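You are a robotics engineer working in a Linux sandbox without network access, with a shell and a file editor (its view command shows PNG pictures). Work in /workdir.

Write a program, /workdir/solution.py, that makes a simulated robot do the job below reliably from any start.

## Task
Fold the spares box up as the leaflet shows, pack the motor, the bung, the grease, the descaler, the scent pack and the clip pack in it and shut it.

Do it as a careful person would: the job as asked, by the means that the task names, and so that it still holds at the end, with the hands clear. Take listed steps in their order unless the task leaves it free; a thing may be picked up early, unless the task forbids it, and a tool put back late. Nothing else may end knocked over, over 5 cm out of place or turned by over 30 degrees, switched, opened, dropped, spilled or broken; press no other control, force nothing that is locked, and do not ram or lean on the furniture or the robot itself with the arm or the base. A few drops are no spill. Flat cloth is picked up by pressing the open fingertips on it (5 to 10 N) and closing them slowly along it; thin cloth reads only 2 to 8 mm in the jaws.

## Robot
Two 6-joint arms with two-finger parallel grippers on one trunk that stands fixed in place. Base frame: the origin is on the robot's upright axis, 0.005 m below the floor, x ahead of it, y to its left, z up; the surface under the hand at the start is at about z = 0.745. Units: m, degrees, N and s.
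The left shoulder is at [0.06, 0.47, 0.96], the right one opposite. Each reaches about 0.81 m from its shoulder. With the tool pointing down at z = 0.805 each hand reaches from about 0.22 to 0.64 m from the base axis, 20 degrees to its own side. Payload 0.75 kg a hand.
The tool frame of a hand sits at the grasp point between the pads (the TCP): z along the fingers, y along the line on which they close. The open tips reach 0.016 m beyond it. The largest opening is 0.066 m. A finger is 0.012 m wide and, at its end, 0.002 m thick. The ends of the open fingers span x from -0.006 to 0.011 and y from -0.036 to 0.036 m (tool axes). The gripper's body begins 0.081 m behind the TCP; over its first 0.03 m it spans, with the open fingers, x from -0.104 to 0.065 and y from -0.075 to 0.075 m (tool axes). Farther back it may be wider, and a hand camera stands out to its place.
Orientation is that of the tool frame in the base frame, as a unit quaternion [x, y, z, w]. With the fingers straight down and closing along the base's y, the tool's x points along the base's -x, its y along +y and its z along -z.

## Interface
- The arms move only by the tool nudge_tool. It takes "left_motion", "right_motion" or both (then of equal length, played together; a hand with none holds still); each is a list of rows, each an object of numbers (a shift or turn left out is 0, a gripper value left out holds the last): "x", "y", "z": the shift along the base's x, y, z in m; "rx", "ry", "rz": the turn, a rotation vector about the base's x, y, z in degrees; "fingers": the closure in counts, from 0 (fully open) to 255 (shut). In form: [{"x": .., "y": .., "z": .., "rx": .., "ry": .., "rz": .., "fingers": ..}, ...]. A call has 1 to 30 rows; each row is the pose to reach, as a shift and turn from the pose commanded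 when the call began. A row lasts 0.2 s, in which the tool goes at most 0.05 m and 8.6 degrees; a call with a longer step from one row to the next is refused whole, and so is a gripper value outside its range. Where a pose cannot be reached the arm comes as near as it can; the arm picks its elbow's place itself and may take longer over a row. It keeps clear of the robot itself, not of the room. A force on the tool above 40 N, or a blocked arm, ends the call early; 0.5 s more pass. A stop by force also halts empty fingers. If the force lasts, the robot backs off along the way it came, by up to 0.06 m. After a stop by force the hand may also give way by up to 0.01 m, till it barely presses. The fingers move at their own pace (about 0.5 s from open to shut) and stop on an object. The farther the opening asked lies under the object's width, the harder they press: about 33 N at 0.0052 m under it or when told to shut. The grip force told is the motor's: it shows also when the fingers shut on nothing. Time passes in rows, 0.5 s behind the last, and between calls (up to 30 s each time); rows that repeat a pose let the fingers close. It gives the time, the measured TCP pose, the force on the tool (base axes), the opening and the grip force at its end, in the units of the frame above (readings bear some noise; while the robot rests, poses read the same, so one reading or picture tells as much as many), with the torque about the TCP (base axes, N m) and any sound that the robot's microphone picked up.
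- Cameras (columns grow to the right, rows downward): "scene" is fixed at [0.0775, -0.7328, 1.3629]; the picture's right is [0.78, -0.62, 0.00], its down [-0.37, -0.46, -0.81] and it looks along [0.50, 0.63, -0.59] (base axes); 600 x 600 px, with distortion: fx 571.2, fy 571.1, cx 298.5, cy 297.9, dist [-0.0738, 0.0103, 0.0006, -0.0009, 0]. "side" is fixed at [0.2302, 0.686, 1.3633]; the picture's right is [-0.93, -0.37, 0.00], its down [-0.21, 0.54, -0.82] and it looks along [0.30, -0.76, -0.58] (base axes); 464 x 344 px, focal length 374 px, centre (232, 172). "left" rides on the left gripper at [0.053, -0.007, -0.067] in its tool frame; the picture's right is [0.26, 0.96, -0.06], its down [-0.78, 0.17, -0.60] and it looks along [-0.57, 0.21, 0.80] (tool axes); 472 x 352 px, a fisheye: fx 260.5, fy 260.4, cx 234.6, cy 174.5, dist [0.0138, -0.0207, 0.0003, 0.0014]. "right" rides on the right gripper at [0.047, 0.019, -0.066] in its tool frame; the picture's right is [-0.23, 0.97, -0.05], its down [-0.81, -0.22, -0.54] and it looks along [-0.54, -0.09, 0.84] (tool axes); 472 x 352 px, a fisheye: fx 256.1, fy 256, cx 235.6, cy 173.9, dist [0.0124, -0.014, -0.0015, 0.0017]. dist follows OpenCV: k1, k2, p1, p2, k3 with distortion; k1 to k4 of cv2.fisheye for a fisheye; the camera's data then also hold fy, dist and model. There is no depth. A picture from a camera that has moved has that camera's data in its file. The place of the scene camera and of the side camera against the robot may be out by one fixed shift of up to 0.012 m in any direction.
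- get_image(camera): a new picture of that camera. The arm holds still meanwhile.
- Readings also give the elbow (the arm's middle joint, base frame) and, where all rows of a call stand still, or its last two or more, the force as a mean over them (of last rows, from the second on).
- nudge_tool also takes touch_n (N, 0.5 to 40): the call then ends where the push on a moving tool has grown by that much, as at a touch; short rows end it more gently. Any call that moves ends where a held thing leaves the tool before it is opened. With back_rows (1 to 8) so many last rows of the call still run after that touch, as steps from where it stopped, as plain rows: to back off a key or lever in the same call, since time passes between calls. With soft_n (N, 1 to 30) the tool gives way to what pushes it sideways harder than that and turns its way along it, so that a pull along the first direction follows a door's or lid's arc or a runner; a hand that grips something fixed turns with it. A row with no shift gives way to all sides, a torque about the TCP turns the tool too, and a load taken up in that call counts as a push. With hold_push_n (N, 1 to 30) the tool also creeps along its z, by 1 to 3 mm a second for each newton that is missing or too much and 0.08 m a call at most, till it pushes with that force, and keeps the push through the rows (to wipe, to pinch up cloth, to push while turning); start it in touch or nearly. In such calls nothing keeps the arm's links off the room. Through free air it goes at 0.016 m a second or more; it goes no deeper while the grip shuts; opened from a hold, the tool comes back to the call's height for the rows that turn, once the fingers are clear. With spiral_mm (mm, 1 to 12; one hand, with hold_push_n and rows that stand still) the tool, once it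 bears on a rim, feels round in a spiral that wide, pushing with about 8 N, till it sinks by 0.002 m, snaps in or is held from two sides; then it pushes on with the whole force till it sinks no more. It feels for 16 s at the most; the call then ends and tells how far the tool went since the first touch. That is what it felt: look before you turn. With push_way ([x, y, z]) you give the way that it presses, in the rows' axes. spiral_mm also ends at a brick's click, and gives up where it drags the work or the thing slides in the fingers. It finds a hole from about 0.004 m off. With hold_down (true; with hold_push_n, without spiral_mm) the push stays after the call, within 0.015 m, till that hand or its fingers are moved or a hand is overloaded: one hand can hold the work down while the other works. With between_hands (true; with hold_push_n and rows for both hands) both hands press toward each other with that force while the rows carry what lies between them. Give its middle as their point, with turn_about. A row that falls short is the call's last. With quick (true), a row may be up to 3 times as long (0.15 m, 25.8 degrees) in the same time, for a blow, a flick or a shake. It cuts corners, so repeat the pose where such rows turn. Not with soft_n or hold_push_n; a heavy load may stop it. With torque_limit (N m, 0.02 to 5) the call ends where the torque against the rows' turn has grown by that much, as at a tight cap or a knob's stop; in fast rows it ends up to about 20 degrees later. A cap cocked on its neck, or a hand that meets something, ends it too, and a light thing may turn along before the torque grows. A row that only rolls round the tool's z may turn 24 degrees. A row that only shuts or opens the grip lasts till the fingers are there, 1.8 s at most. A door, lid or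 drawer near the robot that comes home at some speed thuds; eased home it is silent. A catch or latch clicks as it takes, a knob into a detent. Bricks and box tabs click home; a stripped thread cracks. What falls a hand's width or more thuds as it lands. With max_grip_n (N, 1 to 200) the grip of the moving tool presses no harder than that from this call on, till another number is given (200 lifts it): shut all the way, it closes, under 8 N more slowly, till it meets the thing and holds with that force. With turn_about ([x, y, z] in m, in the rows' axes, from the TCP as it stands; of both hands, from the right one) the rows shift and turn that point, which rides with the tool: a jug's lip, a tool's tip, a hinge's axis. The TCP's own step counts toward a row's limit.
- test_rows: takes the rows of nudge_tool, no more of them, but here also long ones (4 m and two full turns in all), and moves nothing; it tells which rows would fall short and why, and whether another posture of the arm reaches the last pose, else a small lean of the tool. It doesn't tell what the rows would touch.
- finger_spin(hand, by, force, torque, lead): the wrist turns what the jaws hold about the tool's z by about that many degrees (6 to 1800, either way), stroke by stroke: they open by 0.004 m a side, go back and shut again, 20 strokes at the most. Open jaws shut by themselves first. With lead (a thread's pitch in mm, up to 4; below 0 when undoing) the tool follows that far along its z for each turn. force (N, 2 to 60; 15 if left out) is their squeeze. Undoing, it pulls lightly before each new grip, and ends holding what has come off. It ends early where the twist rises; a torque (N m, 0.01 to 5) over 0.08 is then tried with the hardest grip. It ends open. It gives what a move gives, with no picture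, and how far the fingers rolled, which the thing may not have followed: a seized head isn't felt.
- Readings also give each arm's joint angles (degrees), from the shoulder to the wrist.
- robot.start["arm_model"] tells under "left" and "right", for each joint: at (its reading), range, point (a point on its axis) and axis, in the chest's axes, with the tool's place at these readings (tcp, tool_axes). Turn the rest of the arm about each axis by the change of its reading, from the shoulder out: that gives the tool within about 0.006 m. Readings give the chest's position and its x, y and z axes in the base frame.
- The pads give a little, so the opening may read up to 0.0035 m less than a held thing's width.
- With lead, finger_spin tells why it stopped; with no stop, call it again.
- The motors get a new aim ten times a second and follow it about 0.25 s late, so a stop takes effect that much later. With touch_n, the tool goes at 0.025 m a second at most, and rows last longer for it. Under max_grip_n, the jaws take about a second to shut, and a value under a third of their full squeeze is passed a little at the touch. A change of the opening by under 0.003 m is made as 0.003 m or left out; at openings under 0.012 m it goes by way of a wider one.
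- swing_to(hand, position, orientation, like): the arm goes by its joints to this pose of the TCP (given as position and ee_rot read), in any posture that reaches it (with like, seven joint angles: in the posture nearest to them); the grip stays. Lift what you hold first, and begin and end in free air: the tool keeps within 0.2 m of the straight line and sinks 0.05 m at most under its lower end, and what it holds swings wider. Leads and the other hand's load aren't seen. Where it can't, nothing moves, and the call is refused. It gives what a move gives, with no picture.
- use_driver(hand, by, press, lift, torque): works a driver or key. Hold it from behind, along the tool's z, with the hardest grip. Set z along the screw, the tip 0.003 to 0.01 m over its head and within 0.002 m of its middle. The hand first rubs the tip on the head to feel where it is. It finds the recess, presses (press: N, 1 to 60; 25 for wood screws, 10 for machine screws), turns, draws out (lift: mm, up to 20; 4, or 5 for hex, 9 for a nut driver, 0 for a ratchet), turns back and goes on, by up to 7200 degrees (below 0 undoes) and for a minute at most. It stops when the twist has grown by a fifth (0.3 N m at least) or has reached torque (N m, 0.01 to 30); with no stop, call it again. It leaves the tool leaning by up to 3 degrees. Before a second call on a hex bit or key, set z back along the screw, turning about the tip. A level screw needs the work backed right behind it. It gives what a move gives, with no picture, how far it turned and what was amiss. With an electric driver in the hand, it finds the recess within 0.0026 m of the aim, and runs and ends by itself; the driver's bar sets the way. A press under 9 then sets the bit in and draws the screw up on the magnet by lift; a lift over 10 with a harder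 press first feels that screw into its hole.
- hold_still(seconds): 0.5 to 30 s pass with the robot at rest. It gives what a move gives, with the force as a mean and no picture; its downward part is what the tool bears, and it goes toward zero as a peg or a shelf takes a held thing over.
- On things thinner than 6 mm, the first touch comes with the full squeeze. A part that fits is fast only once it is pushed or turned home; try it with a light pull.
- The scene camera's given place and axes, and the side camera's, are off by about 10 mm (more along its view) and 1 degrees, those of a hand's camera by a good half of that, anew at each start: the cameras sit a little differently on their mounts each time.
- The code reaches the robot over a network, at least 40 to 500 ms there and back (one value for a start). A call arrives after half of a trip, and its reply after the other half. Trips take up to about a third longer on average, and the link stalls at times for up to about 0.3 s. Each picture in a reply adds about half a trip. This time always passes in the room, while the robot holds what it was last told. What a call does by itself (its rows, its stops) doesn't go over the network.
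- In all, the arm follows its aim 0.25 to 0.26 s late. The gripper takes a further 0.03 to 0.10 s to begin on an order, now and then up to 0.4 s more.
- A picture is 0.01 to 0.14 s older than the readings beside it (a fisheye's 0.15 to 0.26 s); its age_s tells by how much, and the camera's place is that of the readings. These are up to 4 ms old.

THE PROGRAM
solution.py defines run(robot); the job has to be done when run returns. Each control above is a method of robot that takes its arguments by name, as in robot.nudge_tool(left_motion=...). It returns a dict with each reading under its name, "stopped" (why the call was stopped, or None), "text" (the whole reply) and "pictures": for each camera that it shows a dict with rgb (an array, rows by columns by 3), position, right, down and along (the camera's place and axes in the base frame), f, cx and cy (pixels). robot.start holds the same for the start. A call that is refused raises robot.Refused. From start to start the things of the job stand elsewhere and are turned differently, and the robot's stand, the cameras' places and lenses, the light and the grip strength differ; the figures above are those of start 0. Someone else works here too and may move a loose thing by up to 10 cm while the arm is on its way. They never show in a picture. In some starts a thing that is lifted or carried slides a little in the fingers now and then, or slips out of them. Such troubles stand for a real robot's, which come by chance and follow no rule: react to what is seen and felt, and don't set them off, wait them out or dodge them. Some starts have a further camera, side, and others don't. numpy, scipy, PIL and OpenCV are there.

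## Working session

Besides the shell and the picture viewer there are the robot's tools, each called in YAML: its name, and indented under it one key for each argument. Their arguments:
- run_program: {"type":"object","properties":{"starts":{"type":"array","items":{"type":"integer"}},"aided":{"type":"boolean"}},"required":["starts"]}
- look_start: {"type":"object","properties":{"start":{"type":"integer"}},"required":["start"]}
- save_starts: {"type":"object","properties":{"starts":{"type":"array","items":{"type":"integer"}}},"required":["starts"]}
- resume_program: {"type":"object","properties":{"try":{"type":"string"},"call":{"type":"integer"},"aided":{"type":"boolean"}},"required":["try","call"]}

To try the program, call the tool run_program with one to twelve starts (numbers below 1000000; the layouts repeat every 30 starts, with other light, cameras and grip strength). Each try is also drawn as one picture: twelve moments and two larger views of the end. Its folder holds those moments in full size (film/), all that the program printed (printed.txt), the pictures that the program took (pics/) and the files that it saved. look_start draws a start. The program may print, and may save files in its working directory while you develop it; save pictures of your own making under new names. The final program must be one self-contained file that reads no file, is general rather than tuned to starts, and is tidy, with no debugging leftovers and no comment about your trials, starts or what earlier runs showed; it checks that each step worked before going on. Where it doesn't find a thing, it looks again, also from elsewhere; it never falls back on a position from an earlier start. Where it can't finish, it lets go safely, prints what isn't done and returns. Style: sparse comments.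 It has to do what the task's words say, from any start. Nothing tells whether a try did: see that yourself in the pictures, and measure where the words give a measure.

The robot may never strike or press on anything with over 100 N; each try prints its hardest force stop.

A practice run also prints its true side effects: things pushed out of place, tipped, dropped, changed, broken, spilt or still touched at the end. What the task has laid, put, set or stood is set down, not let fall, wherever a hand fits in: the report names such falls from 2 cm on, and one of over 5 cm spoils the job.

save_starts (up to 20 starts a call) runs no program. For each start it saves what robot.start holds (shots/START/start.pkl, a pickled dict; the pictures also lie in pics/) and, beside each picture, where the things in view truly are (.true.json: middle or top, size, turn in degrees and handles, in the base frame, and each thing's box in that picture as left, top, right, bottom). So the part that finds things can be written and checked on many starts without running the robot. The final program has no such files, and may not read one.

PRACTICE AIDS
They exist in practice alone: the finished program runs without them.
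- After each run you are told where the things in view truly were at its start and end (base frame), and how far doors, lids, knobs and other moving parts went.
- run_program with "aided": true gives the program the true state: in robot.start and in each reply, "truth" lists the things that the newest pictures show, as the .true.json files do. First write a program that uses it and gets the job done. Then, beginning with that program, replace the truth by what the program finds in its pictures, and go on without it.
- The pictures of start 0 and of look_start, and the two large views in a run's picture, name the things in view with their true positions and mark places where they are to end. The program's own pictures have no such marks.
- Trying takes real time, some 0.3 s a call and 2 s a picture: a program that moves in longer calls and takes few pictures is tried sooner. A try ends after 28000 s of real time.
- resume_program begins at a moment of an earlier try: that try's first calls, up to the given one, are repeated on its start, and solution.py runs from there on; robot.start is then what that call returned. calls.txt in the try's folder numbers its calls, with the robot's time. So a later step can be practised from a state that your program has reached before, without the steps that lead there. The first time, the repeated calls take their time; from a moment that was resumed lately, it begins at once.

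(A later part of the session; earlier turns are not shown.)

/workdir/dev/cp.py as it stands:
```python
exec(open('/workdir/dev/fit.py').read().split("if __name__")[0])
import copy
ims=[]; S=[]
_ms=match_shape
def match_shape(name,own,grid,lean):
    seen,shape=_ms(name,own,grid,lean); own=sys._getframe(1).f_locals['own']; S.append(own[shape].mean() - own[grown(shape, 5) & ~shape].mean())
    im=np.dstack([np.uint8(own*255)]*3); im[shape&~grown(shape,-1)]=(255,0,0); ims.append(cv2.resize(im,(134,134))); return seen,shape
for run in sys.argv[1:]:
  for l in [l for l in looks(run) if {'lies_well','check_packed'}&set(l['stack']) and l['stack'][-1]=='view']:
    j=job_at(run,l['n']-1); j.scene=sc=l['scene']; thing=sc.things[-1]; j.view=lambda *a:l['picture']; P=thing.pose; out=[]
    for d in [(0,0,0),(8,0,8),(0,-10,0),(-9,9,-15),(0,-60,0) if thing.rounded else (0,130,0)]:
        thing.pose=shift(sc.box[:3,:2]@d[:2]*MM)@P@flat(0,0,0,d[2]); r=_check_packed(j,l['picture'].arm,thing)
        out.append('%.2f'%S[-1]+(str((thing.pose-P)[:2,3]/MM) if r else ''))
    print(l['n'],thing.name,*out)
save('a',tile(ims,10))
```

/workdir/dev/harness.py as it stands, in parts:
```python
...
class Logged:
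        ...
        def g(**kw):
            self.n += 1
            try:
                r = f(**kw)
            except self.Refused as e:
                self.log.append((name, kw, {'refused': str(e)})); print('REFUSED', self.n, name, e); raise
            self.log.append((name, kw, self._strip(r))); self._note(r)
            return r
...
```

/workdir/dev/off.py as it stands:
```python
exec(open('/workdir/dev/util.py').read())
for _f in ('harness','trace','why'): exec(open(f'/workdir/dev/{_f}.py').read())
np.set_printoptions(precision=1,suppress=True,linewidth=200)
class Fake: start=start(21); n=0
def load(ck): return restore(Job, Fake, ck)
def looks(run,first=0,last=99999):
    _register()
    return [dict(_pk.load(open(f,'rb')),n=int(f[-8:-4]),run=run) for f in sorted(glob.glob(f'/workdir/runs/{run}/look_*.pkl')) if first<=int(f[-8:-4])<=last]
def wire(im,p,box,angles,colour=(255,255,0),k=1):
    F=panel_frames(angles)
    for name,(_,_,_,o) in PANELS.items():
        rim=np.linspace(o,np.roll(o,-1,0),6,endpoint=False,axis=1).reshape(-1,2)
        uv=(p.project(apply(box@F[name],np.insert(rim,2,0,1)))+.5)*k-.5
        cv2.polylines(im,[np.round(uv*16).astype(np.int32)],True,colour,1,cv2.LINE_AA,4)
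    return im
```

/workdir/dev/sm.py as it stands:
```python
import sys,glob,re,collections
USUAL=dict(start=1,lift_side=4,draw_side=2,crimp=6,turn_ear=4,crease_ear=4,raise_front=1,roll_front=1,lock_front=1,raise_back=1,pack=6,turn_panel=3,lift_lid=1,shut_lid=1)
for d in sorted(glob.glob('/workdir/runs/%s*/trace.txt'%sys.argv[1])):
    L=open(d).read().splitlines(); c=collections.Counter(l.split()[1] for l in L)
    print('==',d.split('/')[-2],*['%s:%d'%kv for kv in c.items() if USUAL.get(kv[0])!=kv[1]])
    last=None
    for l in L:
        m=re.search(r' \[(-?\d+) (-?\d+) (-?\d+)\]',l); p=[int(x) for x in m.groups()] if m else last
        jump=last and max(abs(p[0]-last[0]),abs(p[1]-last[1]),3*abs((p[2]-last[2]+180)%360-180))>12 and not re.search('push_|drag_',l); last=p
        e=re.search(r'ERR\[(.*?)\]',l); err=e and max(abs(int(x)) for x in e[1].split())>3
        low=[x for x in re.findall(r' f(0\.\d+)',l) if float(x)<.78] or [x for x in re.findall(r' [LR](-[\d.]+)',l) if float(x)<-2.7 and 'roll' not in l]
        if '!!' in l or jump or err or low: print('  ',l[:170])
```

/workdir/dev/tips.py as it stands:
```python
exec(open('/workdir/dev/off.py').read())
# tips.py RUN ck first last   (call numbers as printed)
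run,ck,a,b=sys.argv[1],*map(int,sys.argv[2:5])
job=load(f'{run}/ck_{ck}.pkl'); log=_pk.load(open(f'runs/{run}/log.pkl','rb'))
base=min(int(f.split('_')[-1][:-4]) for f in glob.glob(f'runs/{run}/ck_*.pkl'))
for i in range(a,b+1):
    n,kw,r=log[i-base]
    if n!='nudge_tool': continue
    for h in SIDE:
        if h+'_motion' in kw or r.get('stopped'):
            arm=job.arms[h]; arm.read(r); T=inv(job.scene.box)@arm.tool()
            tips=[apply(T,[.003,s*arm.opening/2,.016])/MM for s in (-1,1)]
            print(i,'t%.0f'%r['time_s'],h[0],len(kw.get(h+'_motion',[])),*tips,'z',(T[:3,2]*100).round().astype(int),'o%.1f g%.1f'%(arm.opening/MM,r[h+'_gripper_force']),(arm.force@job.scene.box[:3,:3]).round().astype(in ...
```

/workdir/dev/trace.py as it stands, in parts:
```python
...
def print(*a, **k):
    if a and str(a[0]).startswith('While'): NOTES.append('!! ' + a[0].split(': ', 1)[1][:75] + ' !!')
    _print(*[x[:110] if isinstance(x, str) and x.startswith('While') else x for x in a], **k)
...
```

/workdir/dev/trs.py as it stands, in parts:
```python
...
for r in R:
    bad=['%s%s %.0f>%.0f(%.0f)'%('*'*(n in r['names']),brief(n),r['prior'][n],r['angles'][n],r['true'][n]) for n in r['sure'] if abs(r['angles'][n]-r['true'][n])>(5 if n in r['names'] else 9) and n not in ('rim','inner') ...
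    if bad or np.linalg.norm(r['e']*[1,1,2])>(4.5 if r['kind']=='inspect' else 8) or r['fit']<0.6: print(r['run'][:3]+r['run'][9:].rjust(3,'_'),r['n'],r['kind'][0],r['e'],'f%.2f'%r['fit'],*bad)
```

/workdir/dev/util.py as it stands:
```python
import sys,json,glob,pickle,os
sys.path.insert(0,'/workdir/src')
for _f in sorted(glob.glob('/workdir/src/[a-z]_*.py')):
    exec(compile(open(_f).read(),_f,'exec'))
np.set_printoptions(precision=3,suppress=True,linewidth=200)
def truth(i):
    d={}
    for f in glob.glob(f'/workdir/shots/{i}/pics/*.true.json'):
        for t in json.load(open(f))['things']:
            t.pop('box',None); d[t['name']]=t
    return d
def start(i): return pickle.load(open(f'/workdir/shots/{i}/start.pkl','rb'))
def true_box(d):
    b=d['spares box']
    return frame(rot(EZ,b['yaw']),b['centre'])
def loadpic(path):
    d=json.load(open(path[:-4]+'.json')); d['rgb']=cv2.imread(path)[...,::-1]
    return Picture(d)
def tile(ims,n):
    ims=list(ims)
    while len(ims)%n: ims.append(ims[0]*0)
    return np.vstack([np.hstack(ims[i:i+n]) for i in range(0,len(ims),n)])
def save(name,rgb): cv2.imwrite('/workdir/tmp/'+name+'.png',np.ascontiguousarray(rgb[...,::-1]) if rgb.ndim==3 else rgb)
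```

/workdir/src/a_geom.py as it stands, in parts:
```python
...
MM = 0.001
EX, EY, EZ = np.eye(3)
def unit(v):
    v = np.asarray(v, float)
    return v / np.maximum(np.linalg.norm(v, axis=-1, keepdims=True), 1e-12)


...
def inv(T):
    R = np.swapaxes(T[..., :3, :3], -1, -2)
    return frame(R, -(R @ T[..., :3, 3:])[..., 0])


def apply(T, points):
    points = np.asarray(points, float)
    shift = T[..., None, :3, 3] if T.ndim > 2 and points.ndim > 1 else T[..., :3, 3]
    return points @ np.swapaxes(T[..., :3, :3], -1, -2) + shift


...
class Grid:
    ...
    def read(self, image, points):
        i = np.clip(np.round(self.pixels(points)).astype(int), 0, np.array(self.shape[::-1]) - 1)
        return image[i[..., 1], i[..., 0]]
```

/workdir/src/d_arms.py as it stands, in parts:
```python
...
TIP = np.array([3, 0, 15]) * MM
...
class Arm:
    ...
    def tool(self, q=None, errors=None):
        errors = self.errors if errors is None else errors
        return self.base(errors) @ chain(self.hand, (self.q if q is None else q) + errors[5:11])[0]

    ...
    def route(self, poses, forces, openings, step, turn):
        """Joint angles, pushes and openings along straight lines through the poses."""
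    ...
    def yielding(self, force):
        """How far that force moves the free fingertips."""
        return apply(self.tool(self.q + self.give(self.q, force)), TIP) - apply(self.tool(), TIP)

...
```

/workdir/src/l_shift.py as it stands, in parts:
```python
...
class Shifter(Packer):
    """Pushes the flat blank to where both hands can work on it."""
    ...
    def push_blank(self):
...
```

```bash
cd /workdir && python3 dev/sm.py 085 | grep -v "turn_panel" | cut -c1-200; for s in 105 106 107 108 109 110 111 112; do echo -n "$s: "; grep " pack " runs/085_start$s/trace.txt | grep -v set_aside | sed -E 's/#[0-9]+ pack (..)[a-z ]*/\1 /; s/\[.*//' | tr '\n' '|'; echo; done; OMP_NUM_THREADS=1 python3 dev/cp.py 085_start1{05,06,07,08,09,10,11,12} | awk '{print $2, ($3=="pack"?$4:$3)}' | cut -c1-14 | sed 's/\[.*//' | sort | awk '{a[$1]=a[$1]" "$2} END{for(k in a) print k, a[k]}'
```

```text
== 085_start105 set_aside:2 recover:1 push_blank:3
   #63 set_aside descaler L-0.0 !! the descaler is not where it was !! [409 3 -25]
== 085_start106 set_aside:5 recover:1 push_blank:3 pack:7 press_lid:1
   #117 set_aside bung R-0.0 !! the bung is not where it was !! [350 80 -12]
   #610 pack scent pack L-3.4 (57 -30)+0-3 lee2 [398 15 1]
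== 085_start107 set_aside:3 push_blank:8 drag_box:1 roll_front:2
   #481 roll_front  L-1.0 f0.68 R-0.1 [397 13 3] front=53 rim=52 inner=63 S-=87 S+=90
== 085_start108 set_aside:3 push_blank:3
   #563 pack scent pack L-4.6 (-48 -27)+1+5 lee13 [398 17 2]
   #585 pack clip pack L-4.0 (-47 -22)-1+5 lee15 [398 17 2]
== 085_start109 set_aside:2 push_blank:2 pack:7
   #361 roll_front  L-0.8 R-0.2 [396 18 3] front=86 rim=80 inner=102 FE-=89 S+=88 FE+=89
== 085_start110 set_aside:1 push_blank:4 pack:7
== 085_start111 set_aside:2 push_blank:2 recover:1 lift_side:5 drag_box:1 pack:7
   #99 push_blank  L-0.2 !! stopped in row 4 (left hand): the force on the tool passed its limit at 40  !! [399 5 -3]
== 085_start112 set_aside:1 push_blank:2 lift_side:5 pack:7
   #359 roll_front  L-1.0 R-0.1 [400 17 3] front=88 rim=80 inner=100 S+=89
   #528 pack scent pack L-2.8 (57 -24)-1+2 lee6 [402 14 4]
105: mo R-0.1 (6 45)-1-2 lee11 |bu R-0.8 (57 36)-3-1 lee10 |gr L-1.4 (-51 30)+2-1 lee9 |de L-0.3 (3 -24)+1+2 lee13 |sc L-1.7 (54 -24)-1+4 lee10 |cl R-1.2 (-48 -30)-2+2 lee10 |
106: mo L-0.1 (6 45)-1+1 lee7 |bu R-0.9 (54 21)+2+2 lee8 |gr L-0.4 (-51 30)-1+2 lee8 |de R-0.3 (3 -24)+2-4 lee5 |sc L-0.0 |sc L-3.4 (57 -30)+0-3 lee2 |cl R-0.8 (-48 -27)-3-5 lee5 |
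107: mo R-0.2 (6 45)+2+3 lee4 |bu R-1.0 (54 21)+2+2 lee8 |gr L-0.1 (-48 36)-1+2 lee12 |de R-0.1 (3 -18)+1+2 lee19 |sc L-2.5 (51 -27)+1+0 lee9 |cl L-0.5 (-48 -27)-2+2 lee13 |
108: mo L-0.2 (6 45)+5+3 lee4 |bu R-1.2 (54 9)-4-2 lee14 |gr R-0.3 (-48 36)+11-1 lee21 |de R-0.5 (3 -24)+0-3 lee7 |sc L-4.6 (-48 -27)+1+5 lee13 |cl L-4.0 (-47 -22)-1+5 lee15 |
109: mo R-0.1 (6 45)-1-2 lee11 |bu L-0.3 (57 36)-2+4 lee9 |gr R-0.9 (-48 21)+0-3 lee11 |de L-0.4 (6 -24)-2+2 lee11 |sc R-2.3 (57 -27)-1-1 lee5 |cl L-1.9 |cl L-1.7 (-48 -36)-2+4 lee7 |
110: mo L-0.5 (6 45)+2+0 lee9 |bu R-0.9 (54 21)-1-1 lee11 |gr R-0.2 (-48 36)-1-7 lee12 |de L-0.2 (3 -21)+0-3 lee11 |sc L-2.3 (51 -30)+1+0 lee8 |cl R-1.7 |cl R-0.5 (-48 -30)-4-2 lee7 |
111: mo L-0.0 (6 45)-2+1 lee10 |bu L-0.2 (54 36)-1+1 lee11 |gr R-0.8 (-48 21)-2+1 lee9 |de L-0.2 (3 -21)-1+1 lee13 |sc R-2.5 |sc R-1.4 (54 -24)+2-3 lee7 |cl R-1.5 (-48 -30)-5+2 lee9 |
112: mo R-0.2 (6 45)+1+2 lee6 |bu L-0.5 (57 36)-4+1 lee11 |gr L-0.5 (-48 30)+1+0 lee11 |de R-0.3 (3 -24)+0-4 lee5 |sc L-0.0 |sc L-2.8 (57 -24)-1+2 lee6 |cl R-1.0 (-48 -30)-3-1 lee7 |
clip  0.60 0.65 0.66 0.75 0.76 0.77 0.87 0.91
bung  0.84 0.86 0.87 0.88 0.89 0.90 0.90 0.90
scent  0.82 0.83 0.84 0.84 0.86 0.89 0.89 0.91
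motor  0.77 0.86 0.89 0.91 0.91 0.91 0.92 0.93
grease  0.47 0.82 0.91 0.92 0.93 0.93 0.93 0.94
descaler  0.90 0.92 0.93 0.94 0.94 0.94 0.95 0.95
```

```bash
cd /workdir && cat src/l_shift.py; grep -n "push_blank\|recover\|lift_side\|drag_box" runs/085_start111/trace.txt | cut -c1-150; OMP_NUM_THREADS=1 python3 dev/tips.py 085_start111 99 100 108; grep -n "push_blank\|drag_box\|roll_front\|raise_front" runs/085_start107/trace.txt | cut -c1-150
```

```text
FRICTION_RADIUS = 0.155
# x, y (mm) and the direction into the card (degrees) of places on the blank's edge that a fingertip can push
PUSH_SPOTS = [(0, -188.3, 90), (50, -191.4, 90), (87.5, -170, 177), (116, -137.5, 90), (141.2, -98, 180), (143, -50, 180),
              (143, 10, 180), (143, 62, 180), (141.2, 98, 180), (130, 205, 180), (130, 245, 180), (112, 269.6, -112),
              (76, 307, -165), (55, 328.8, -90), (0, 328.8, -90)]


def _pushes(steps=4):
    """For each push: the fingertip's frame on the blank, its travel, and the blank's motion step by step."""
    spots = sorted({(s * x, y, (90 + s * (way - 90)) % 360) for x, y, way in PUSH_SPOTS for s in (-1, 1)})
    pushes = []
    for (x, y, way), askew in ((spot, askew) for spot in spots for askew in (0, -18, 18)):
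        contact, force = flat(x * MM, y * MM, 0, way), rot(EZ, way + askew)[:, 0]
        lever = contact[:3, 3] - MASS_CENTRE
        spin = np.cross(lever, force)[2] / FRICTION_RADIUS ** 2 + 1e-3
        pivot = MASS_CENTRE + np.cross(EZ, force) / spin
        for travel in np.array([10, 18, 28, 42, 60, 85, 115, 150]) * MM:
            turn = np.degrees(travel / np.linalg.norm(contact[:3, 3] - pivot)) * np.sign(spin)
            pushes.append((contact, travel + abs(askew) * MM, [hinge(pivot, EZ, a) for a in np.linspace(0, turn, steps + 1)]))
    return map(np.array, zip(*pushes))


PUSH_CONTACTS, PUSH_EFFORTS, PUSH_MOTIONS = _pushes()


def misplacement(box, place):
    """Below 1 where the blank lies well enough."""
    turn = (heading(box) - heading(place) + 180) % 360 - 180
    return np.sqrt((((box - place)[..., :2, 3] / [0.014, 0.025]) ** 2).sum(-1) + (turn / 4.5) ** 2)


def first_push(box, place, footing, room, barred):
    """The first of a few pushes that bring the blank to its place; footing and room are maps for fingertip and card."""
    rim = np.vstack([OUTLINE[0][::8], MASS_CENTRE])
    boxes, costs, firsts, best = box[None], np.zeros(1), None, (3 * misplacement(box, place), None)
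    for _ in range(5):
        starts = apply(boxes, apply(PUSH_CONTACTS, -0.012 * EX))
        i, k = np.nonzero(TABLE_GRID.read(footing, starts) & (~barred if firsts is None else True))
        after, cost = boxes[i] @ PUSH_MOTIONS[k, -1], costs[i] + 1 + PUSH_EFFORTS[k] / 0.2
        order = np.argsort(cost + 0.5 * misplacement(after, place))[:12000]
        paths = boxes[i[order], None] @ PUSH_MOTIONS[k[order], 1:]
        fine = TABLE_GRID.read(footing, (paths @ PUSH_CONTACTS[k[order], None])[..., :3, 3]).all(1)
        rooms = TABLE_GRID.read(room, apply(paths[:, 1::2], rim))
        order = order[fine & rooms[..., :-1, 0].all((1, 2)) & rooms[..., -1, 1].all(1)]
        if not len(order):
            break
        cells = np.round(np.column_stack([after[order, :2, 3] / 0.008, heading(after[order]) / 2]))
        order = order[np.sort(np.unique(cells, axis=0, return_index=True)[1])[:400]]
        boxes, costs, firsts = after[order], cost[order], k[order] if firsts is None else firsts[i[order]]
        totals = costs + 3 * misplacement(boxes, place)
        best = min(best, (totals.min(), firsts[totals.argmin()]), key=lambda b: b[0])
    return best[1]


class Shifter(Packer):
    """Pushes the flat blank to where both hands can work on it."""

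    def choose_place(self):
        """The hands' roles, the working place, and a first place with table under the near ear's end."""
        self.near = -1 if self.scene.box[0, 0] > 0 else 1
        self.fore = self.arms["right" if self.near < 0 else "left"]
        self.aft = self.other(self.fore)
        places = flat(np.arange(0.4, 0.445, 0.005), 0, self.scene.box[2, 3], 90 + 90 * self.near)
        depths = TABLE_GRID.read(self.scene.inland, (places @ shift([0.125 * self.near, -0.15, 0]))[:, :3, 3])
        self.place, self.first_place = places[0], places[np.minimum(depths, 0.015).argmax()]

    def plan_push(self, arm, contacts):
        """The shut fingertips come down beside the blank and slide along the table."""
        frames = np.concatenate([contacts[0] @ shift([(-0.012, 0, 0.015), (-0.012, 0, 0)]), contacts]) @ shift(-HALF_CARD * MM * EZ)
        R = self.reachable(arm, contacts[2, :3, 3])
        R = R[R[:, 2, 2] < -0.55]
        corners, edges = finger_edges(0, 0)
        points = np.vstack([corners, corners + 5 * MM * edges]) @ R.transpose(0, 2, 1) @ contacts[2, :3, :3]
        heights = points[..., 2] - points[..., 2].min(1, keepdims=True)
        lead = np.where(heights < 1.5 * MM, points[..., 0], -1).max(1)
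        overhang = ((points[..., 0] - lead[:, None]) / (heights + 0.1 * MM)).max(1)
        offsets = np.column_stack([lead, points[:, :4, 1].mean(1), points[..., 2].min(1)]) @ contacts[2, :3, :3].T
        paths = frame(R[:, None], frames[:, :3, 3] - offsets[:, None])
        i, score = self.choose(arm, paths, -3 * overhang ** 2 - 1 - R[:, 2, 2], 0, None, ("table", *PANELS))
        return i is not None and Stroke(arm, paths[i], 0, score)

    def push_blank(self):
        scene, barred = self.scene, np.zeros(len(PUSH_EFFORTS), bool)
        points = TABLE_GRID.points(scene.table + 0.008)
        gaps = scene.gaps(points, np.zeros(1), only=[*scene.blocks, *scene.things])
        span = np.min([np.linalg.norm(TABLE_GRID.xy - arm.shoulder[:2], axis=-1) for arm in self.arms.values()], 0)
        footing = (scene.inland > 0.008) & (points[..., 0] > STAND_FRONT + 0.05) & (gaps > 0.022) & (span < 0.73)
        room = np.dstack([gaps > 0.012, scene.inland > 0.05])
        for _ in range(12):
            k = first_push(scene.box, self.first_place, footing, room, barred)
            if k is None:
                break
            strokes = [self.plan_push(arm, scene.box @ PUSH_MOTIONS[k] @ PUSH_CONTACTS[k]) for arm in self.arms.values()]
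            stroke = max(filter(None, strokes), key=lambda s: s.score, default=None)
            if stroke and stroke.score > -2.5:
                return self.push(stroke, PUSH_MOTIONS[k, -1])
            barred |= apart(PUSH_CONTACTS, PUSH_CONTACTS[k])[0] < MM
        self.set_aside(min(scene.things, key=lambda t: off_blank(scene.box, t.pose[:3, 3]) + t.staged))

    def push(self, stroke, motion):
        """The fingertips slide on the table, or just over it where friction would wedge them in."""
        arm, poses = stroke.arm, stroke.poses[1:]
        self.park(self.other(arm))
        self.approach(stroke)
        self.follow(arm, poses[:1], step=0.005, rest=0)
        self.lean(arm, -2.5 * EZ)
        ways, rise = unit(np.diff(poses[:, :3, 3], axis=0)), arm.yielding(EZ)
        wedging = (ways @ rise).max() / rise[2]
        level, lift, press = (arm.tool() - poses[0])[2, 3], 0.7 * MM * (wedging > 0.45), 2 * (wedging <= 0.45)
        count = int(apart(poses[0], poses[-1])[0] / (0.015 if wedging > 0.15 else 0.04)) + 1
        for done in np.linspace(0, len(ways) - 1e-6, count + 1)[1:]:
            goal, way = between(*poses[int(done):][:2], done % 1), ways[int(done)]
            self.follow(arm, [shift(EZ * (level + lift)) @ goal], (0.5 + press / 2) * way - press * EZ, step=0.007)
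            for _ in range(3):
                if arm.force @ way < -12 and arm.force[2] > 10:
                    level, lift, press = (arm.tool() - goal)[2, 3], lift + MM, 0
                    self.follow(arm, [shift(EZ * (lift + MM)) @ arm.tool(), shift(EZ * (level + lift)) @ goal], step=0.005)
            lift -= max(0, (arm.tool() - goal)[2, 3] - level - 1.2 * MM)
        self.follow(arm, [shift(0.02 * EZ - 0.008 * ways[-1]) @ arm.tool()], rest=0)
        self.scene.box = self.scene.box @ motion
        self.inspect(arm)
4:#99 push_blank  L-0.2 !! stopped in row 4 (left hand): the force on the tool passed its limit at 40  !! [399 5 -3]
5:#104 recover  [398 3 -3] FE-=3
6:#111 push_blank  R-0.1 [421 6 3]
7:#123 lift_side 1 L-0.8 R-0.0 [422 4 3] FE-=-0 FE+=11
8:#143 lift_side 1 R-1.1 [423 4 3] S+=24
9:#159 lift_side -1 R-0.0 [423 5 3] S-=14
10:#171 lift_side -1 R-0.0 [423 6 3] S-=1 FE-=21
11:#182 lift_side -1 R-0.5 [423 5 3] S-=25 FE-=10
14:#220 drag_box  L-0.0 [398 2 -0]
100 t239 l 20 [-117.8  284.6   14. ] [-117.8  284.6   14. ] z [-10 -32 -94] o0.0 g21.2 [2 0 3] 
102 t241 l 3 [-116.9  283.8    0.7] [-116.9  283.8    0.7] z [-10 -32 -94] o0.0 g20.6 [-7  7 11] 
103 t242 l 4 [-116.7  283.8    0.7] [-116.7  283.8    0.7] z [-10 -33 -94] o0.0 g21.2 [-2  3 13] 
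104 t244 l 4 [-114.3  281.8    2.2] [-114.3  281.8    2.2] z [-12 -32 -94] o0.0 g0.1 [ 2 -2  1] stopped in row 4 (left hand): the force on the tool passed i
104 t244 r 0 [   3.4 -355.5  227. ] [ -62.  -348.7  226.5] z [  5  42 -90] o65.8 g0.1 [3 1 1] stopped in row 4 (left hand): the force on the tool passed i
105 t245 l 2 [-114.8  282.6    1.8] [-114.8  282.6    1.8] z [-13 -32 -94] o0.0 g0.1 [ 0 -2  0] 
106 t246 l 6 [-117.5  283.6   50.8] [-117.5  283.6   50.8] z [-13 -32 -94] o0.0 g0.1 [-1  1 -5] 
107 t251 l 19 [-100.2  332.6  226.3] [-35.8 347.  226.8] z [ 10 -41 -91] o66.0 g0.0 [ 0 -1 -3] 
108 t257 r 29 [-43.1 -70.3 112.2] [   6.8 -110.6   97.4] z [ 45  74 -50] o65.8 g0.1 [1 1 3] 
5:#120 push_blank  L-0.1 [467 54 32]
6:#140 push_blank  L-0.2 [483 27 29]
7:#153 push_blank  L-0.1 [487 16 27]
8:#166 push_blank  L-0.2 [489 16 25]
9:#177 push_blank  L-0.1 [489 11 25]
10:#188 push_blank  L-0.1 [491 11 24]
11:#198 push_blank  L-0.1 [497 -5 24]
12:#208 push_blank  R-2.3 [420 2 2]
19:#315 drag_box  L-0.0 [403 1 0]
32:#460 raise_front  L-0.4 [394 6 -1] front=42 S-=91
33:#481 roll_front  L-1.0 f0.68 R-0.1 [397 13 3] front=53 rim=52 inner=63 S-=87 S+=90
34:#519 roll_front  L-0.6 R-0.2 [398 14 3] front=91 rim=80 inner=105 S-=90
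```

```bash
cd /workdir && OMP_NUM_THREADS=1 python3 dev/tips.py 085_start107 166 167 176 | cut -c1-120; OMP_NUM_THREADS=1 python3 dev/tips.py 085_start107 177 178 186| cut -c1-120; cat > tmp/t.py <<'E'
exec(open('/workdir/dev/off.py').read())
import re
class Got(Exception): pass
def push(self,stroke,motion): raise Got(stroke,motion)
Shifter.push=push
for d in sorted(glob.glob('/workdir/runs/08[35]_*')):
    run=d.split('/')[-1]; tr=open(d+'/trace.txt').read(); log=_pk.load(open(d+'/log.pkl','rb'))
    ns=[int(n) for n in re.findall(r'^#(\d+) ',tr,re.M)]
    for ck in map(int,re.findall(r'#(\d+) push_blank',tr)):
        job=load(f'{run}/ck_{ck}.pkl'); nxt=ns[ns.index(ck)+1]; after=load(f'{run}/ck_{nxt}.pkl').scene.box
        try: job.push_blank(); continue
        except Got as g: s,motion=g.args
        except Exception as e: continue
        arm=s.arm; poses=s.poses[1:]; arm.q=s.route[1]; ways,rise=unit(np.diff(poses[:,:3,3],axis=0)),arm.yielding(EZ)
        c=apply(inv(job.scene.box),apply(poses[1],TIP)); want=apply(job.scene.box@motion,c)-apply(job.scene.box,c); got=apply(after,c)-apply(job.scene.box,c)
        out=[]
        for i in range(ck+1,nxt):
            n,kw,r=log[i]
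            if n=='nudge_tool' and arm.hand+'_motion' in kw:
                arm.read(r); h=(arm.tool()-poses[0])[2,3]/MM
                if h<8: out.append('%.1f/%d'%(h,arm.force[2]))
        print(run[-3:],ck,arm.hand[0],'w%.2f c%.2f'%((ways@rise).max()/rise[2],rise[2]/MM),'zt%.2f'%(poses[0,:3,2]@ways[0]),'%.0f>%.0f'%(np.linalg.norm(want)/MM,got@unit(want)/MM),*out[:9])
E
OMP_NUM_THREADS=1 python3 tmp/t.py
```

```text
167 t407 l 30 [-78.7 268.5  21.7] [-78.7 268.5  21.7] z [ 26  20 -94] o0.0 g15.2 [ 0 -6 -4] 
168 t409 l 7 [-90.9 312.2  13.7] [-90.9 312.2  13.7] z [ 19  28 -94] o0.0 g16.4 [ 1 -6 -4] 
170 t411 l 3 [-91.3 311.9  -0.5] [-91.3 311.9  -0.5] z [ 19  29 -94] o0.0 g16.2 [0 6 7] 
171 t412 l 4 [-91.3 311.9  -0.5] [-91.3 311.9  -0.5] z [ 19  29 -94] o0.0 g15.7 [0 2 7] 
172 t414 l 4 [-85.1 310.1  -0.4] [-85.1 310.1  -0.4] z [ 19  29 -94] o0.0 g15.3 [-10   9  11] 
173 t415 l 4 [-83.3 310.   -0.6] [-83.3 310.   -0.6] z [ 19  29 -94] o0.0 g15.5 [-14   6  16] 
174 t417 l 5 [-71.6 309.4  -0.4] [-71.6 309.4  -0.4] z [ 20  28 -94] o0.0 g15.9 [-2  5  4] 
175 t418 l 3 [-79.5 308.8  18.3] [-79.5 308.8  18.3] z [ 20  28 -94] o0.0 g16.3 [ 1 -6 -4] 
176 t424 l 23 [ 36.8  74.7 203.2] [-29.1  71.1 203. ] z [  4 -64 -77] o66.0 g0.0 [-1  0 -4] 
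178 t432 l 29 [117.4 282.9  12.9] [117.4 282.9  12.9] z [-11 -33 -94] o0.0 g16.0 [ 0 -1  2] 
180 t434 l 3 [116.5 282.3  -1. ] [116.5 282.3  -1. ] z [-11 -32 -94] o0.0 g16.0 [0 0 2] 
181 t435 l 4 [116.8 282.   -1.3] [116.8 282.   -1.3] z [-11 -33 -94] o0.0 g16.3 [-3  2  7] 
182 t437 l 4 [117.6 277.5  -1.5] [117.6 277.5  -1.5] z [-10 -32 -94] o0.0 g15.4 [-6 13 11] 
183 t438 l 4 [118.3 270.4  -1.6] [118.3 270.4  -1.6] z [-10 -32 -94] o0.0 g15.5 [-6 13 11] 
184 t440 l 5 [114.8 264.3  -1.4] [114.8 264.3  -1.4] z [-10 -32 -94] o0.0 g15.2 [-5  7  4] 
185 t442 l 3 [116.4 271.7  18.5] [116.4 271.7  18.5] z [-10 -33 -94] o0.0 g15.8 [ 5 -4 -6] 
186 t448 l 30 [  2.8  78.2 130. ] [ -1.1  12.4 131.2] z [ 49  -4 -87] o66.0 g0.0 [-3 13  0] 
100 81 l w-0.19 c2.42 zt-0.30 42>47 0.2/5 0.4/4 1.4/-5 1.4/-5
101 133 l w-0.28 c1.60 zt0.15 115>80 1.6/4 1.7/6 1.6/-3 1.5/-1 1.6/-2 1.4/-1
101 146 l w0.62 c0.99 zt0.05 18>19 1.4/2 1.1/6 2.9/3 2.4/2
101 156 l w-0.46 c2.36 zt-0.76 116>105 0.7/6 0.6/3 1.7/-5 3.2/0 3.0/0 3.6/0
102 117 l w0.70 c0.44 zt0.31 115>28 0.4/12 0.4/9 0.7/7 0.6/2 0.5/8 0.3/13 1.1/2 1.1/3 1.5/2
102 136 r w0.70 c1.04 zt0.20 115>86 0.8/4 0.9/4 1.4/3 1.1/2 1.3/2 1.4/2 1.3/3 1.4/2 1.4/3
102 154 l w0.86 c0.71 zt0.34 28>16 -0.1/4 -0.1/5 0.5/2 0.7/2 0.5/2
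102 166 l w-0.15 c1.15 zt-0.63 18>16 1.2/5 0.9/6 1.4/5
102 174 r w-0.44 c2.68 zt-0.69 10>8 2.3/6 1.8/4 2.6/-4
102 183 r w-0.43 c2.58 zt-0.75 151>139 2.6/4 2.1/3 2.7/-4 4.2/-3 4.1/-1 4.2/0 3.6/0
102 196 l w1.10 c0.36 zt0.08 28>33 0.3/6 0.2/8 0.4/2 0.6/1 0.7/2
103 80 l w-0.49 c2.06 zt-0.63 60>55 1.0/5 1.0/4 2.0/-1 1.9/-2
103 90 l w-0.18 c1.55 zt0.27 85>71 1.4/4 0.4/4 0.6/-3 0.6/-2 0.7/-2
104 83 l w-0.43 c2.13 zt-0.55 28>22 1.3/7 1.8/6 2.7/-2
t97 98 l w0.52 c1.11 zt0.33 150>155 0.5/10 0.6/7 0.4/7 0.7/8 1.4/2 0.6/1 0.8/3 0.6/2 0.2/3
t97 117 l w0.63 c1.84 zt0.29 18>17 0.3/3 0.1/9 0.8/2 1.1/2
t97 127 r w-0.34 c2.55 zt-0.70 60>58 4.3/5 1.4/2 3.4/-5 3.3/0
t98 95 l w-0.44 c2.44 zt-0.65 86>77 1.0/5 0.8/5 2.4/0 3.3/0 2.1/-1
t98 106 l w-0.38 c2.33 zt-0.76 28>22 1.1/6 1.3/5 2.6/-1
t99 98 l w0.63 c0.62 zt0.30 115>21 -0.1/2 -0.7/3 -0.4/1 -0.1/2 0.2/1 0.5/1 -0.4/3 0.3/2 -0.0/2
t99 116 l w0.70 c0.42 zt0.23 85>38 -0.0/2 -0.2/5 -0.0/2 -0.6/2 0.1/1 0.1/2 1.1/2 0.3/2 -0.0/3
t99 132 l w-0.17 c1.47 zt-0.76 61>50 -0.1/3 -0.6/6 0.6/-3 1.6/-2
t99 141 r w0.31 c0.94 zt0.34 18>26 1.3/5 1.2/7 1.3/13 1.4/-2
t99 152 r w-0.38 c2.78 zt-0.75 86>76 2.5/5 2.4/7 3.9/-5 4.8/-1 4.0/0
105 95 l w-0.42 c2.34 zt-0.75 116>90 0.4/5 0.0/4 1.3/-5 2.2/0 2.1/-5 0.6/-2
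105 108 r w-0.21 c1.12 zt-0.75 42>40 1.2/8 1.1/8 1.4/8 1.5/7
105 118 l w-0.45 c1.20 zt0.17 42>45 1.7/2 -0.2/3 -0.4/-4 -0.6/-3
106 144 l w0.70 c0.36 zt0.29 115>113 0.2/7 0.2/2 0.7/0 1.3/0 0.9/0 1.6/2 1.8/2 1.9/2 0.4/3
106 162 r w0.82 c0.74 zt0.31 42>23 -0.3/7 -0.4/8 0.5/2 0.5/1 0.5/2 1.3/2
106 174 r w0.50 c0.66 zt0.11 18>18 0.0/4 -0.1/8 0.9/1 1.0/2
107 120 l w0.81 c0.52 zt0.34 150>53 -0.2/4 -0.2/5 0.0/3 0.6/2 -0.0/2 0.0/2 0.4/1 0.7/1 -0.3/2
107 140 l w1.19 c0.30 zt0.12 61>34 0.2/13 0.2/12 0.0/18 1.4/2 0.7/1 0.4/2 2.0/1 2.3/4
107 153 l w0.82 c0.52 zt0.32 28>17 -0.0/8 -0.1/12 -0.4/22 0.7/3 0.5/2 0.8/2
107 166 l w0.31 c0.51 zt0.11 10>12 0.0/6 0.0/6 0.1/10 -0.1/15 0.1/3
107 177 l w0.44 c0.94 zt0.34 10>5 -0.1/1 -0.3/7 -0.6/10 -0.7/11 -0.5/4
107 188 l w0.56 c0.44 zt0.13 10>7 1.1/2 0.9/1 2.0/2 2.3/2
107 198 l w0.78 c0.52 zt0.33 18>17 0.2/3 0.0/2 0.8/2 0.8/2
107 208 r w-0.40 c2.63 zt-0.76 150>140 2.4/6 2.3/6 2.1/-5 4.9/0 4.9/0 4.8/0 4.8/0
108 119 l w0.44 c0.92 zt0.32 28>24 0.3/7 0.3/8 0.2/5 0.2/9 0.5/7
108 129 r w0.30 c0.80 zt0.34 115>97 1.5/7 1.4/9 1.4/7 1.7/-2 1.6/-2 1.4/0 1.5/-1 1.4/0 1.5/-2
108 147 r w-0.49 c1.53 zt0.04 18>23 2.1/6 1.9/10 1.9/-2
109 96 r w0.75 c0.59 zt0.29 42>24 0.8/5 0.8/5 1.7/3 2.2/2 1.6/3 1.4/2
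109 108 r w0.79 c0.79 zt0.34 60>59 0.8/2 0.3/7 0.7/1 0.3/4 0.6/4 0.9/3 1.4/2
110 81 r w0.47 c0.63 zt0.34 85>91 0.7/9 0.6/13 1.1/7 1.0/2 1.2/3 1.5/2 0.9/2 1.2/1 0.7/2
110 97 r w0.71 c0.94 zt0.33 42>29 1.0/6 1.0/6 1.4/2 1.4/2 1.3/1 1.0/3
110 109 r w0.59 c0.81 zt0.34 10>10 0.6/6 0.6/7 0.6/2 1.0/2
110 118 l w0.62 c0.49 zt0.30 60>47 0.6/8 0.5/10 0.8/5 1.4/3 0.7/7 0.7/9 0.8/4
111 99 l w0.73 c0.43 zt0.26 18>0 0.9/11 0.9/13
111 111 r w0.49 c0.71 zt0.11 42>40 -0.5/5 -0.5/9 0.4/2 0.1/2 -0.2/2 -0.3/2
112 80 r w0.25 c1.14 zt0.33 42>42 1.7/5 1.7/5 1.8/2 1.9/4 1.9/2 1.8/4
112 92 l w-0.10 c3.00 zt-0.65 60>62 1.3/5 0.8/6 3.8/-4 3.8/0
```

```bash
cd /workdir && ls && ls src && wc -l src/* && cat dev/build.sh && cat src/k_pack.py
```

```text
__pycache__
dev
pics
runs
shots
solution.py
src
src_old1
src_old2
src_old3
src_old4
src_old5
src_old6
src_old7
src_old8
start0
tmp
a_geom.py
b_kin.py
c_box.py
d_arms.py
e_blank.py
f_plan.py
g_survey.py
h_things.py
i_track.py
j_strokes.py
k_pack.py
l_shift.py
m_walls.py
n_lid.py
z_job.py
   180 src/a_geom.py
    75 src/b_kin.py
    90 src/c_box.py
   261 src/d_arms.py
   125 src/e_blank.py
   243 src/f_plan.py
   212 src/g_survey.py
   167 src/h_things.py
   216 src/i_track.py
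   320 src/j_strokes.py
   168 src/k_pack.py
   121 src/l_shift.py
   297 src/m_walls.py
   154 src/n_lid.py
   138 src/z_job.py
  2767 total
#!/bin/bash
cd /workdir
for f in src/[a-z]_*.py; do cat $f; printf '\n\n'; done > solution.py
if [ -n "$1" ]; then cat dev/harness.py "$@" >> solution.py; else python3 - <<'P'
s=open('/workdir/solution.py').read().rstrip()+'\n'; open('/workdir/solution.py','w').write(s)
P
fi
python3 -m py_compile solution.py
CELLS = {"motor": (6, 45), "bung": (57, 36), "grease": (-48, 36),
         "descaler": (3, -18), "scent pack": (51, -24), "clip pack": (-48, -27)}
PACKING_FLOOR = Grid((-0.081, -0.066), (0.082, 0.079), 3 * MM)
PAD = np.array([3, 0, 9]) * MM
GENTLE_GRIP = 10
WORK_ROOM = 0.075


def off_blank(box, points):
    """How far points lie from the flat blank, seen from above."""
    points = apply(inv(box), points) * [1, 1, 0]
    return np.min([block_distance(points, *slab) for slab in SLABS.values()], 0)


def rim_points(thing, places):
    """A thing's outline and middle at each of the places."""
    rim = footprint(thing.size, thing.rounded)
    rim = np.vstack([*np.linspace(rim, np.roll(rim, 1, 0), 1 if thing.rounded else 5), (0, 0)])
    return apply(places, np.insert(rim, 2, 5 * MM, 1))


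def leeway(thing, places):
    """How far a thing at these places in the box stays within the floor that the lid's wings and flap leave free."""
    rim = rim_points(thing, places)[..., :2]
    return np.minimum(rim - PACKING_FLOOR.xy[0, 0], PACKING_FLOOR.xy[-1, -1] - rim).min(-2).min(-1)


class Packer(Folder):
    """Picks the loose things up and sets them down."""

    def off_work(self, points):
        """How far points lie from the blank's working places and from the hand's way in under the front ears."""
        ways = apply(self.first_place, [(-0.115, -0.225, 0), (0.115, -0.225, 0)])
        return np.min([off_blank(self.place, points), off_blank(self.first_place, points),
                       *(np.linalg.norm(points - way, axis=-1) for way in ways)], 0)

    def grips(self, arm, thing, rough):
        """Tool poses in the thing's frame with which the arm can take it, and their merits."""
        yaws = np.arange(0, 360, 15)
        if not thing.rounded:
            yaws = np.add.outer([0, 180], [0, -12, 12, -24, 24] if rough else [0]).ravel()
            yaws = np.r_[yaws, [90, 270] * bool(thing.size[0] < (0.057 if rough else 0.05))]
        R = pointing(*np.transpose([(yaw, tilt, roll) for yaw in yaws for tilt in range(0, 66, 8) for roll in (0, 180)]))
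        R = np.concatenate([R @ turned(0, np.radians(lean)) for lean in [0, -8, 8] + [-16, 16, -24, 24] * rough])
        grips = placed(R, PAD, EZ * max(thing.size[2] - 9 * MM, (17 if thing.name == "bung" else 11) * MM))
        grips = grips[posture_margin(*arm.solve(thing.pose @ grips)) > 0]
        askew = 0 if thing.rounded else np.minimum(2, 3 * abs(grips[:, 0, 1]))
        return grips, -0.5 * (1 + grips[:, 2, 2]) - 4 * abs(grips[:, 2, 1]) - askew

    def plan_carry(self, arm, thing, places, merits, packs):
        """A grip on the thing and the best of the places to set it down."""
        grips, quality = self.grips(arm, thing, rough=not packs)
        g, k = np.indices((len(grips), len(places))).reshape(2, -1)
        wide, ajar = MAX_OPENING, thing.size[1] + 3 * MM
        take, leave = thing.pose @ grips[g], np.array(places)[k] @ grips[g]
        paths = np.stack([take @ shift(-0.045 * EZ), take, leave, shift(0.06 * EZ) @ leave], 1)
        merit = np.array(merits)[k] + quality[g]
        self.scene.things.remove(thing)
        i, score = self.choose(arm, paths, merit, [wide, wide, ajar, ajar], None, ("table", "bottom"), 0, self.beside(arm))
        self.scene.things.append(thing)
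        return i is not None and Stroke(arm, paths[i], wide, score, thing=thing, grip=grips[g[i]], packs=packs)

    def free_places(self, thing):
        """A few places in the box for a thing, near its own cell or else on a low pack, and their merits."""
        scene, floor = self.scene, PACKING_FLOOR.xy.reshape(-1, 2)
        places = flat(*np.tile(floor, (2, 1)).T, HALF_CARD * MM, np.repeat([90, 0], len(floor)))
        rim, inside = rim_points(thing, scene.box @ places), leeway(thing, places)
        room = scene.gaps(rim, np.zeros(1), only=[t for t in scene.things if t.packed]).min(1)
        merits = (60 * np.minimum(room - 0.012, 0) + 80 * np.minimum(inside - 0.009, 0) - 100 * (np.minimum(room, inside) < 3.5 * MM)
                  - 40 * np.linalg.norm(places[:, :2, 3] - np.multiply(CELLS[thing.name], MM), axis=1) - places[:, 0, 0])
        options = [(t.pose @ shift(t.size[2] * EZ), -4) for t in scene.things
                   if t.packed and not t.rounded and t.pose[2, 3] + t.size[2] + thing.size[2] < scene.table + 0.048]
        while merits.max() > -50 and len(options) < 6:
            best = places[merits.argmax()]
            options.append((scene.box @ best, merits.max()))
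            merits[apart(places, best)[0] < 0.002 + 0.003 * len(options)] = -100
        return options

    def plan_packing(self, arm, thing):
        options = [(place @ flat(0, 0, 0, yaw), merit) for place, merit in self.free_places(thing)
                   for yaw in range(0, 360, 15 if thing.rounded else 180)]
        return options and self.plan_carry(arm, thing, *zip(*options), packs=True)

    def plan_staging(self, arm, thing):
        """Bring a thing to a free place in easy reach."""
        spots = np.array([(x, SIDE[arm.hand] * y, self.scene.table) for x in np.arange(0.3, 0.62, 0.015)
                          for y in np.arange(0.22, 0.62, 0.015)])
        room = np.min([self.scene.gaps(spots + EZ * 0.01, np.zeros(1), ignored=("table", thing)),
                       self.off_work(spots) - 0.02, TABLE_GRID.read(self.scene.inland, spots) + 0.02], 0)
        merits = 20 * np.minimum(room, 0.08) - 3 * abs(np.linalg.norm((spots - arm.shoulder)[:, :2], axis=1) - 0.43)
        spot = spots[np.argmax(merits - np.linalg.norm(spots - thing.pose[:3, 3], axis=1))]
        turns = np.arange(0, 360, 15)
        return self.plan_carry(arm, thing, flat(*spot, bearing(arm, spot) + turns), -abs(np.sin(np.radians(turns))), packs=False)

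    def carry(self, stroke):
        arm, thing = stroke.arm, stroke.thing
        before, take, leave, above = stroke.poses
        self.begin(stroke, exact=True)
        thing.doubted = not (thing.doubted or self.inside(thing) or self.still_there(arm, thing))
        if thing.doubted:
            raise Trouble("the %s is not where it was" % thing.name)
        self.follow(arm, [take])
        self.fingers(arm, 0, max_grip_n=GENTLE_GRIP)
        if arm.opening < 0.014:
            self.follow(arm, [take, before], opening=MAX_OPENING)
            raise Trouble("the jaws missed the " + thing.name)
        self.scene.things.remove(thing)
        arm.load = thing.balls()
        arm.load[:, :3] = apply(inv(stroke.grip), arm.load[:, :3])
        self.carried = stroke
        self.follow(arm, [shift(0.03 * EZ) @ take], step=0.015)
        self.travel(arm, above if stroke.packs else shift(0.03 * EZ) @ leave, exact=True, near=stroke.route[-1])
        self.set_down(leave)

    def set_down(self, pose):
        arm, thing = self.carried.arm, self.carried.thing
        self.follow(arm, [shift(0.01 * EZ) @ pose, shift(0.004 * EZ) @ pose, pose], step=0.014)
        if arm.opening < 0.012:
            raise Trouble("the %s has left the jaws" % thing.name)
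        self.fingers(arm, min(MAX_OPENING, arm.opening + 7 * MM), max_grip_n=GENTLE_GRIP)
        arm.load, thing.pose, self.carried = NO_LOAD, pose @ inv(self.carried.grip), None
        self.scene.things.append(thing)
        self.follow(arm, [shift(0.06 * EZ) @ pose], step=0.015)
        self.fingers(arm, arm.asked, max_grip_n=200)

    def end_carry(self):
        """Put the carried thing back, or note where it left the jaws."""
        stroke, arm = self.carried, self.carried.arm
        self.wait(1)
        if arm.opening > 0.012:
            self.travel(arm, shift(0.03 * EZ) @ stroke.poses[1], near=stroke.route[1])
            return self.set_down(stroke.poses[1])
        stroke.thing.pose = flat(*arm.tool()[:2, 3], self.scene.table, 0)
        self.scene.things.append(stroke.thing)
        arm.load, self.carried = NO_LOAD, None
        self.fingers(arm, 0.03, max_grip_n=200)

    def inside(self, thing):
        """Whether a thing lies between the box's locked walls."""
        return self.clicks >= 2 and (abs(apply(inv(self.scene.box), thing.pose[:3, 3])[:2]) < [0.08, 0.07]).all()

    def examine(self, thing):
        """The arm on the thing's side, after a close look at the thing."""
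        arm = self.arms["left" if thing.pose[1, 3] > 0 else "right"]
        self.let_go(arm)
        self.withdraw(self.other(arm))
        if not (self.inside(thing) and self.check_packed(arm, thing) or self.check_thing(arm, thing)):
            self.scene.things.remove(thing)
            raise Trouble("the %s is not where it was" % thing.name)
        return arm

    def set_aside(self, thing):
        self.carry(needed(self.plan_staging(self.examine(thing), thing)))
        thing.staged = True

    def lies_well(self, thing):
        return leeway(thing, inv(self.scene.box) @ thing.pose) > -2 * MM

    def pack(self, thing):
        arm = self.examine(thing)
        stroke, inside = self.plan_packing(arm, thing), self.inside(thing)
        if inside and (not stroke or self.tries["pack", thing] > 3):
            thing.packed = True
            return
        if not inside and (not stroke or stroke.score < -2.6 and not thing.staged):
            stroke, thing.staged = self.plan_staging(arm, thing) or stroke, True
        self.carry(needed(stroke))
        thing.packed = stroke.packs and self.check_packed(arm, thing) and self.lies_well(thing)
```

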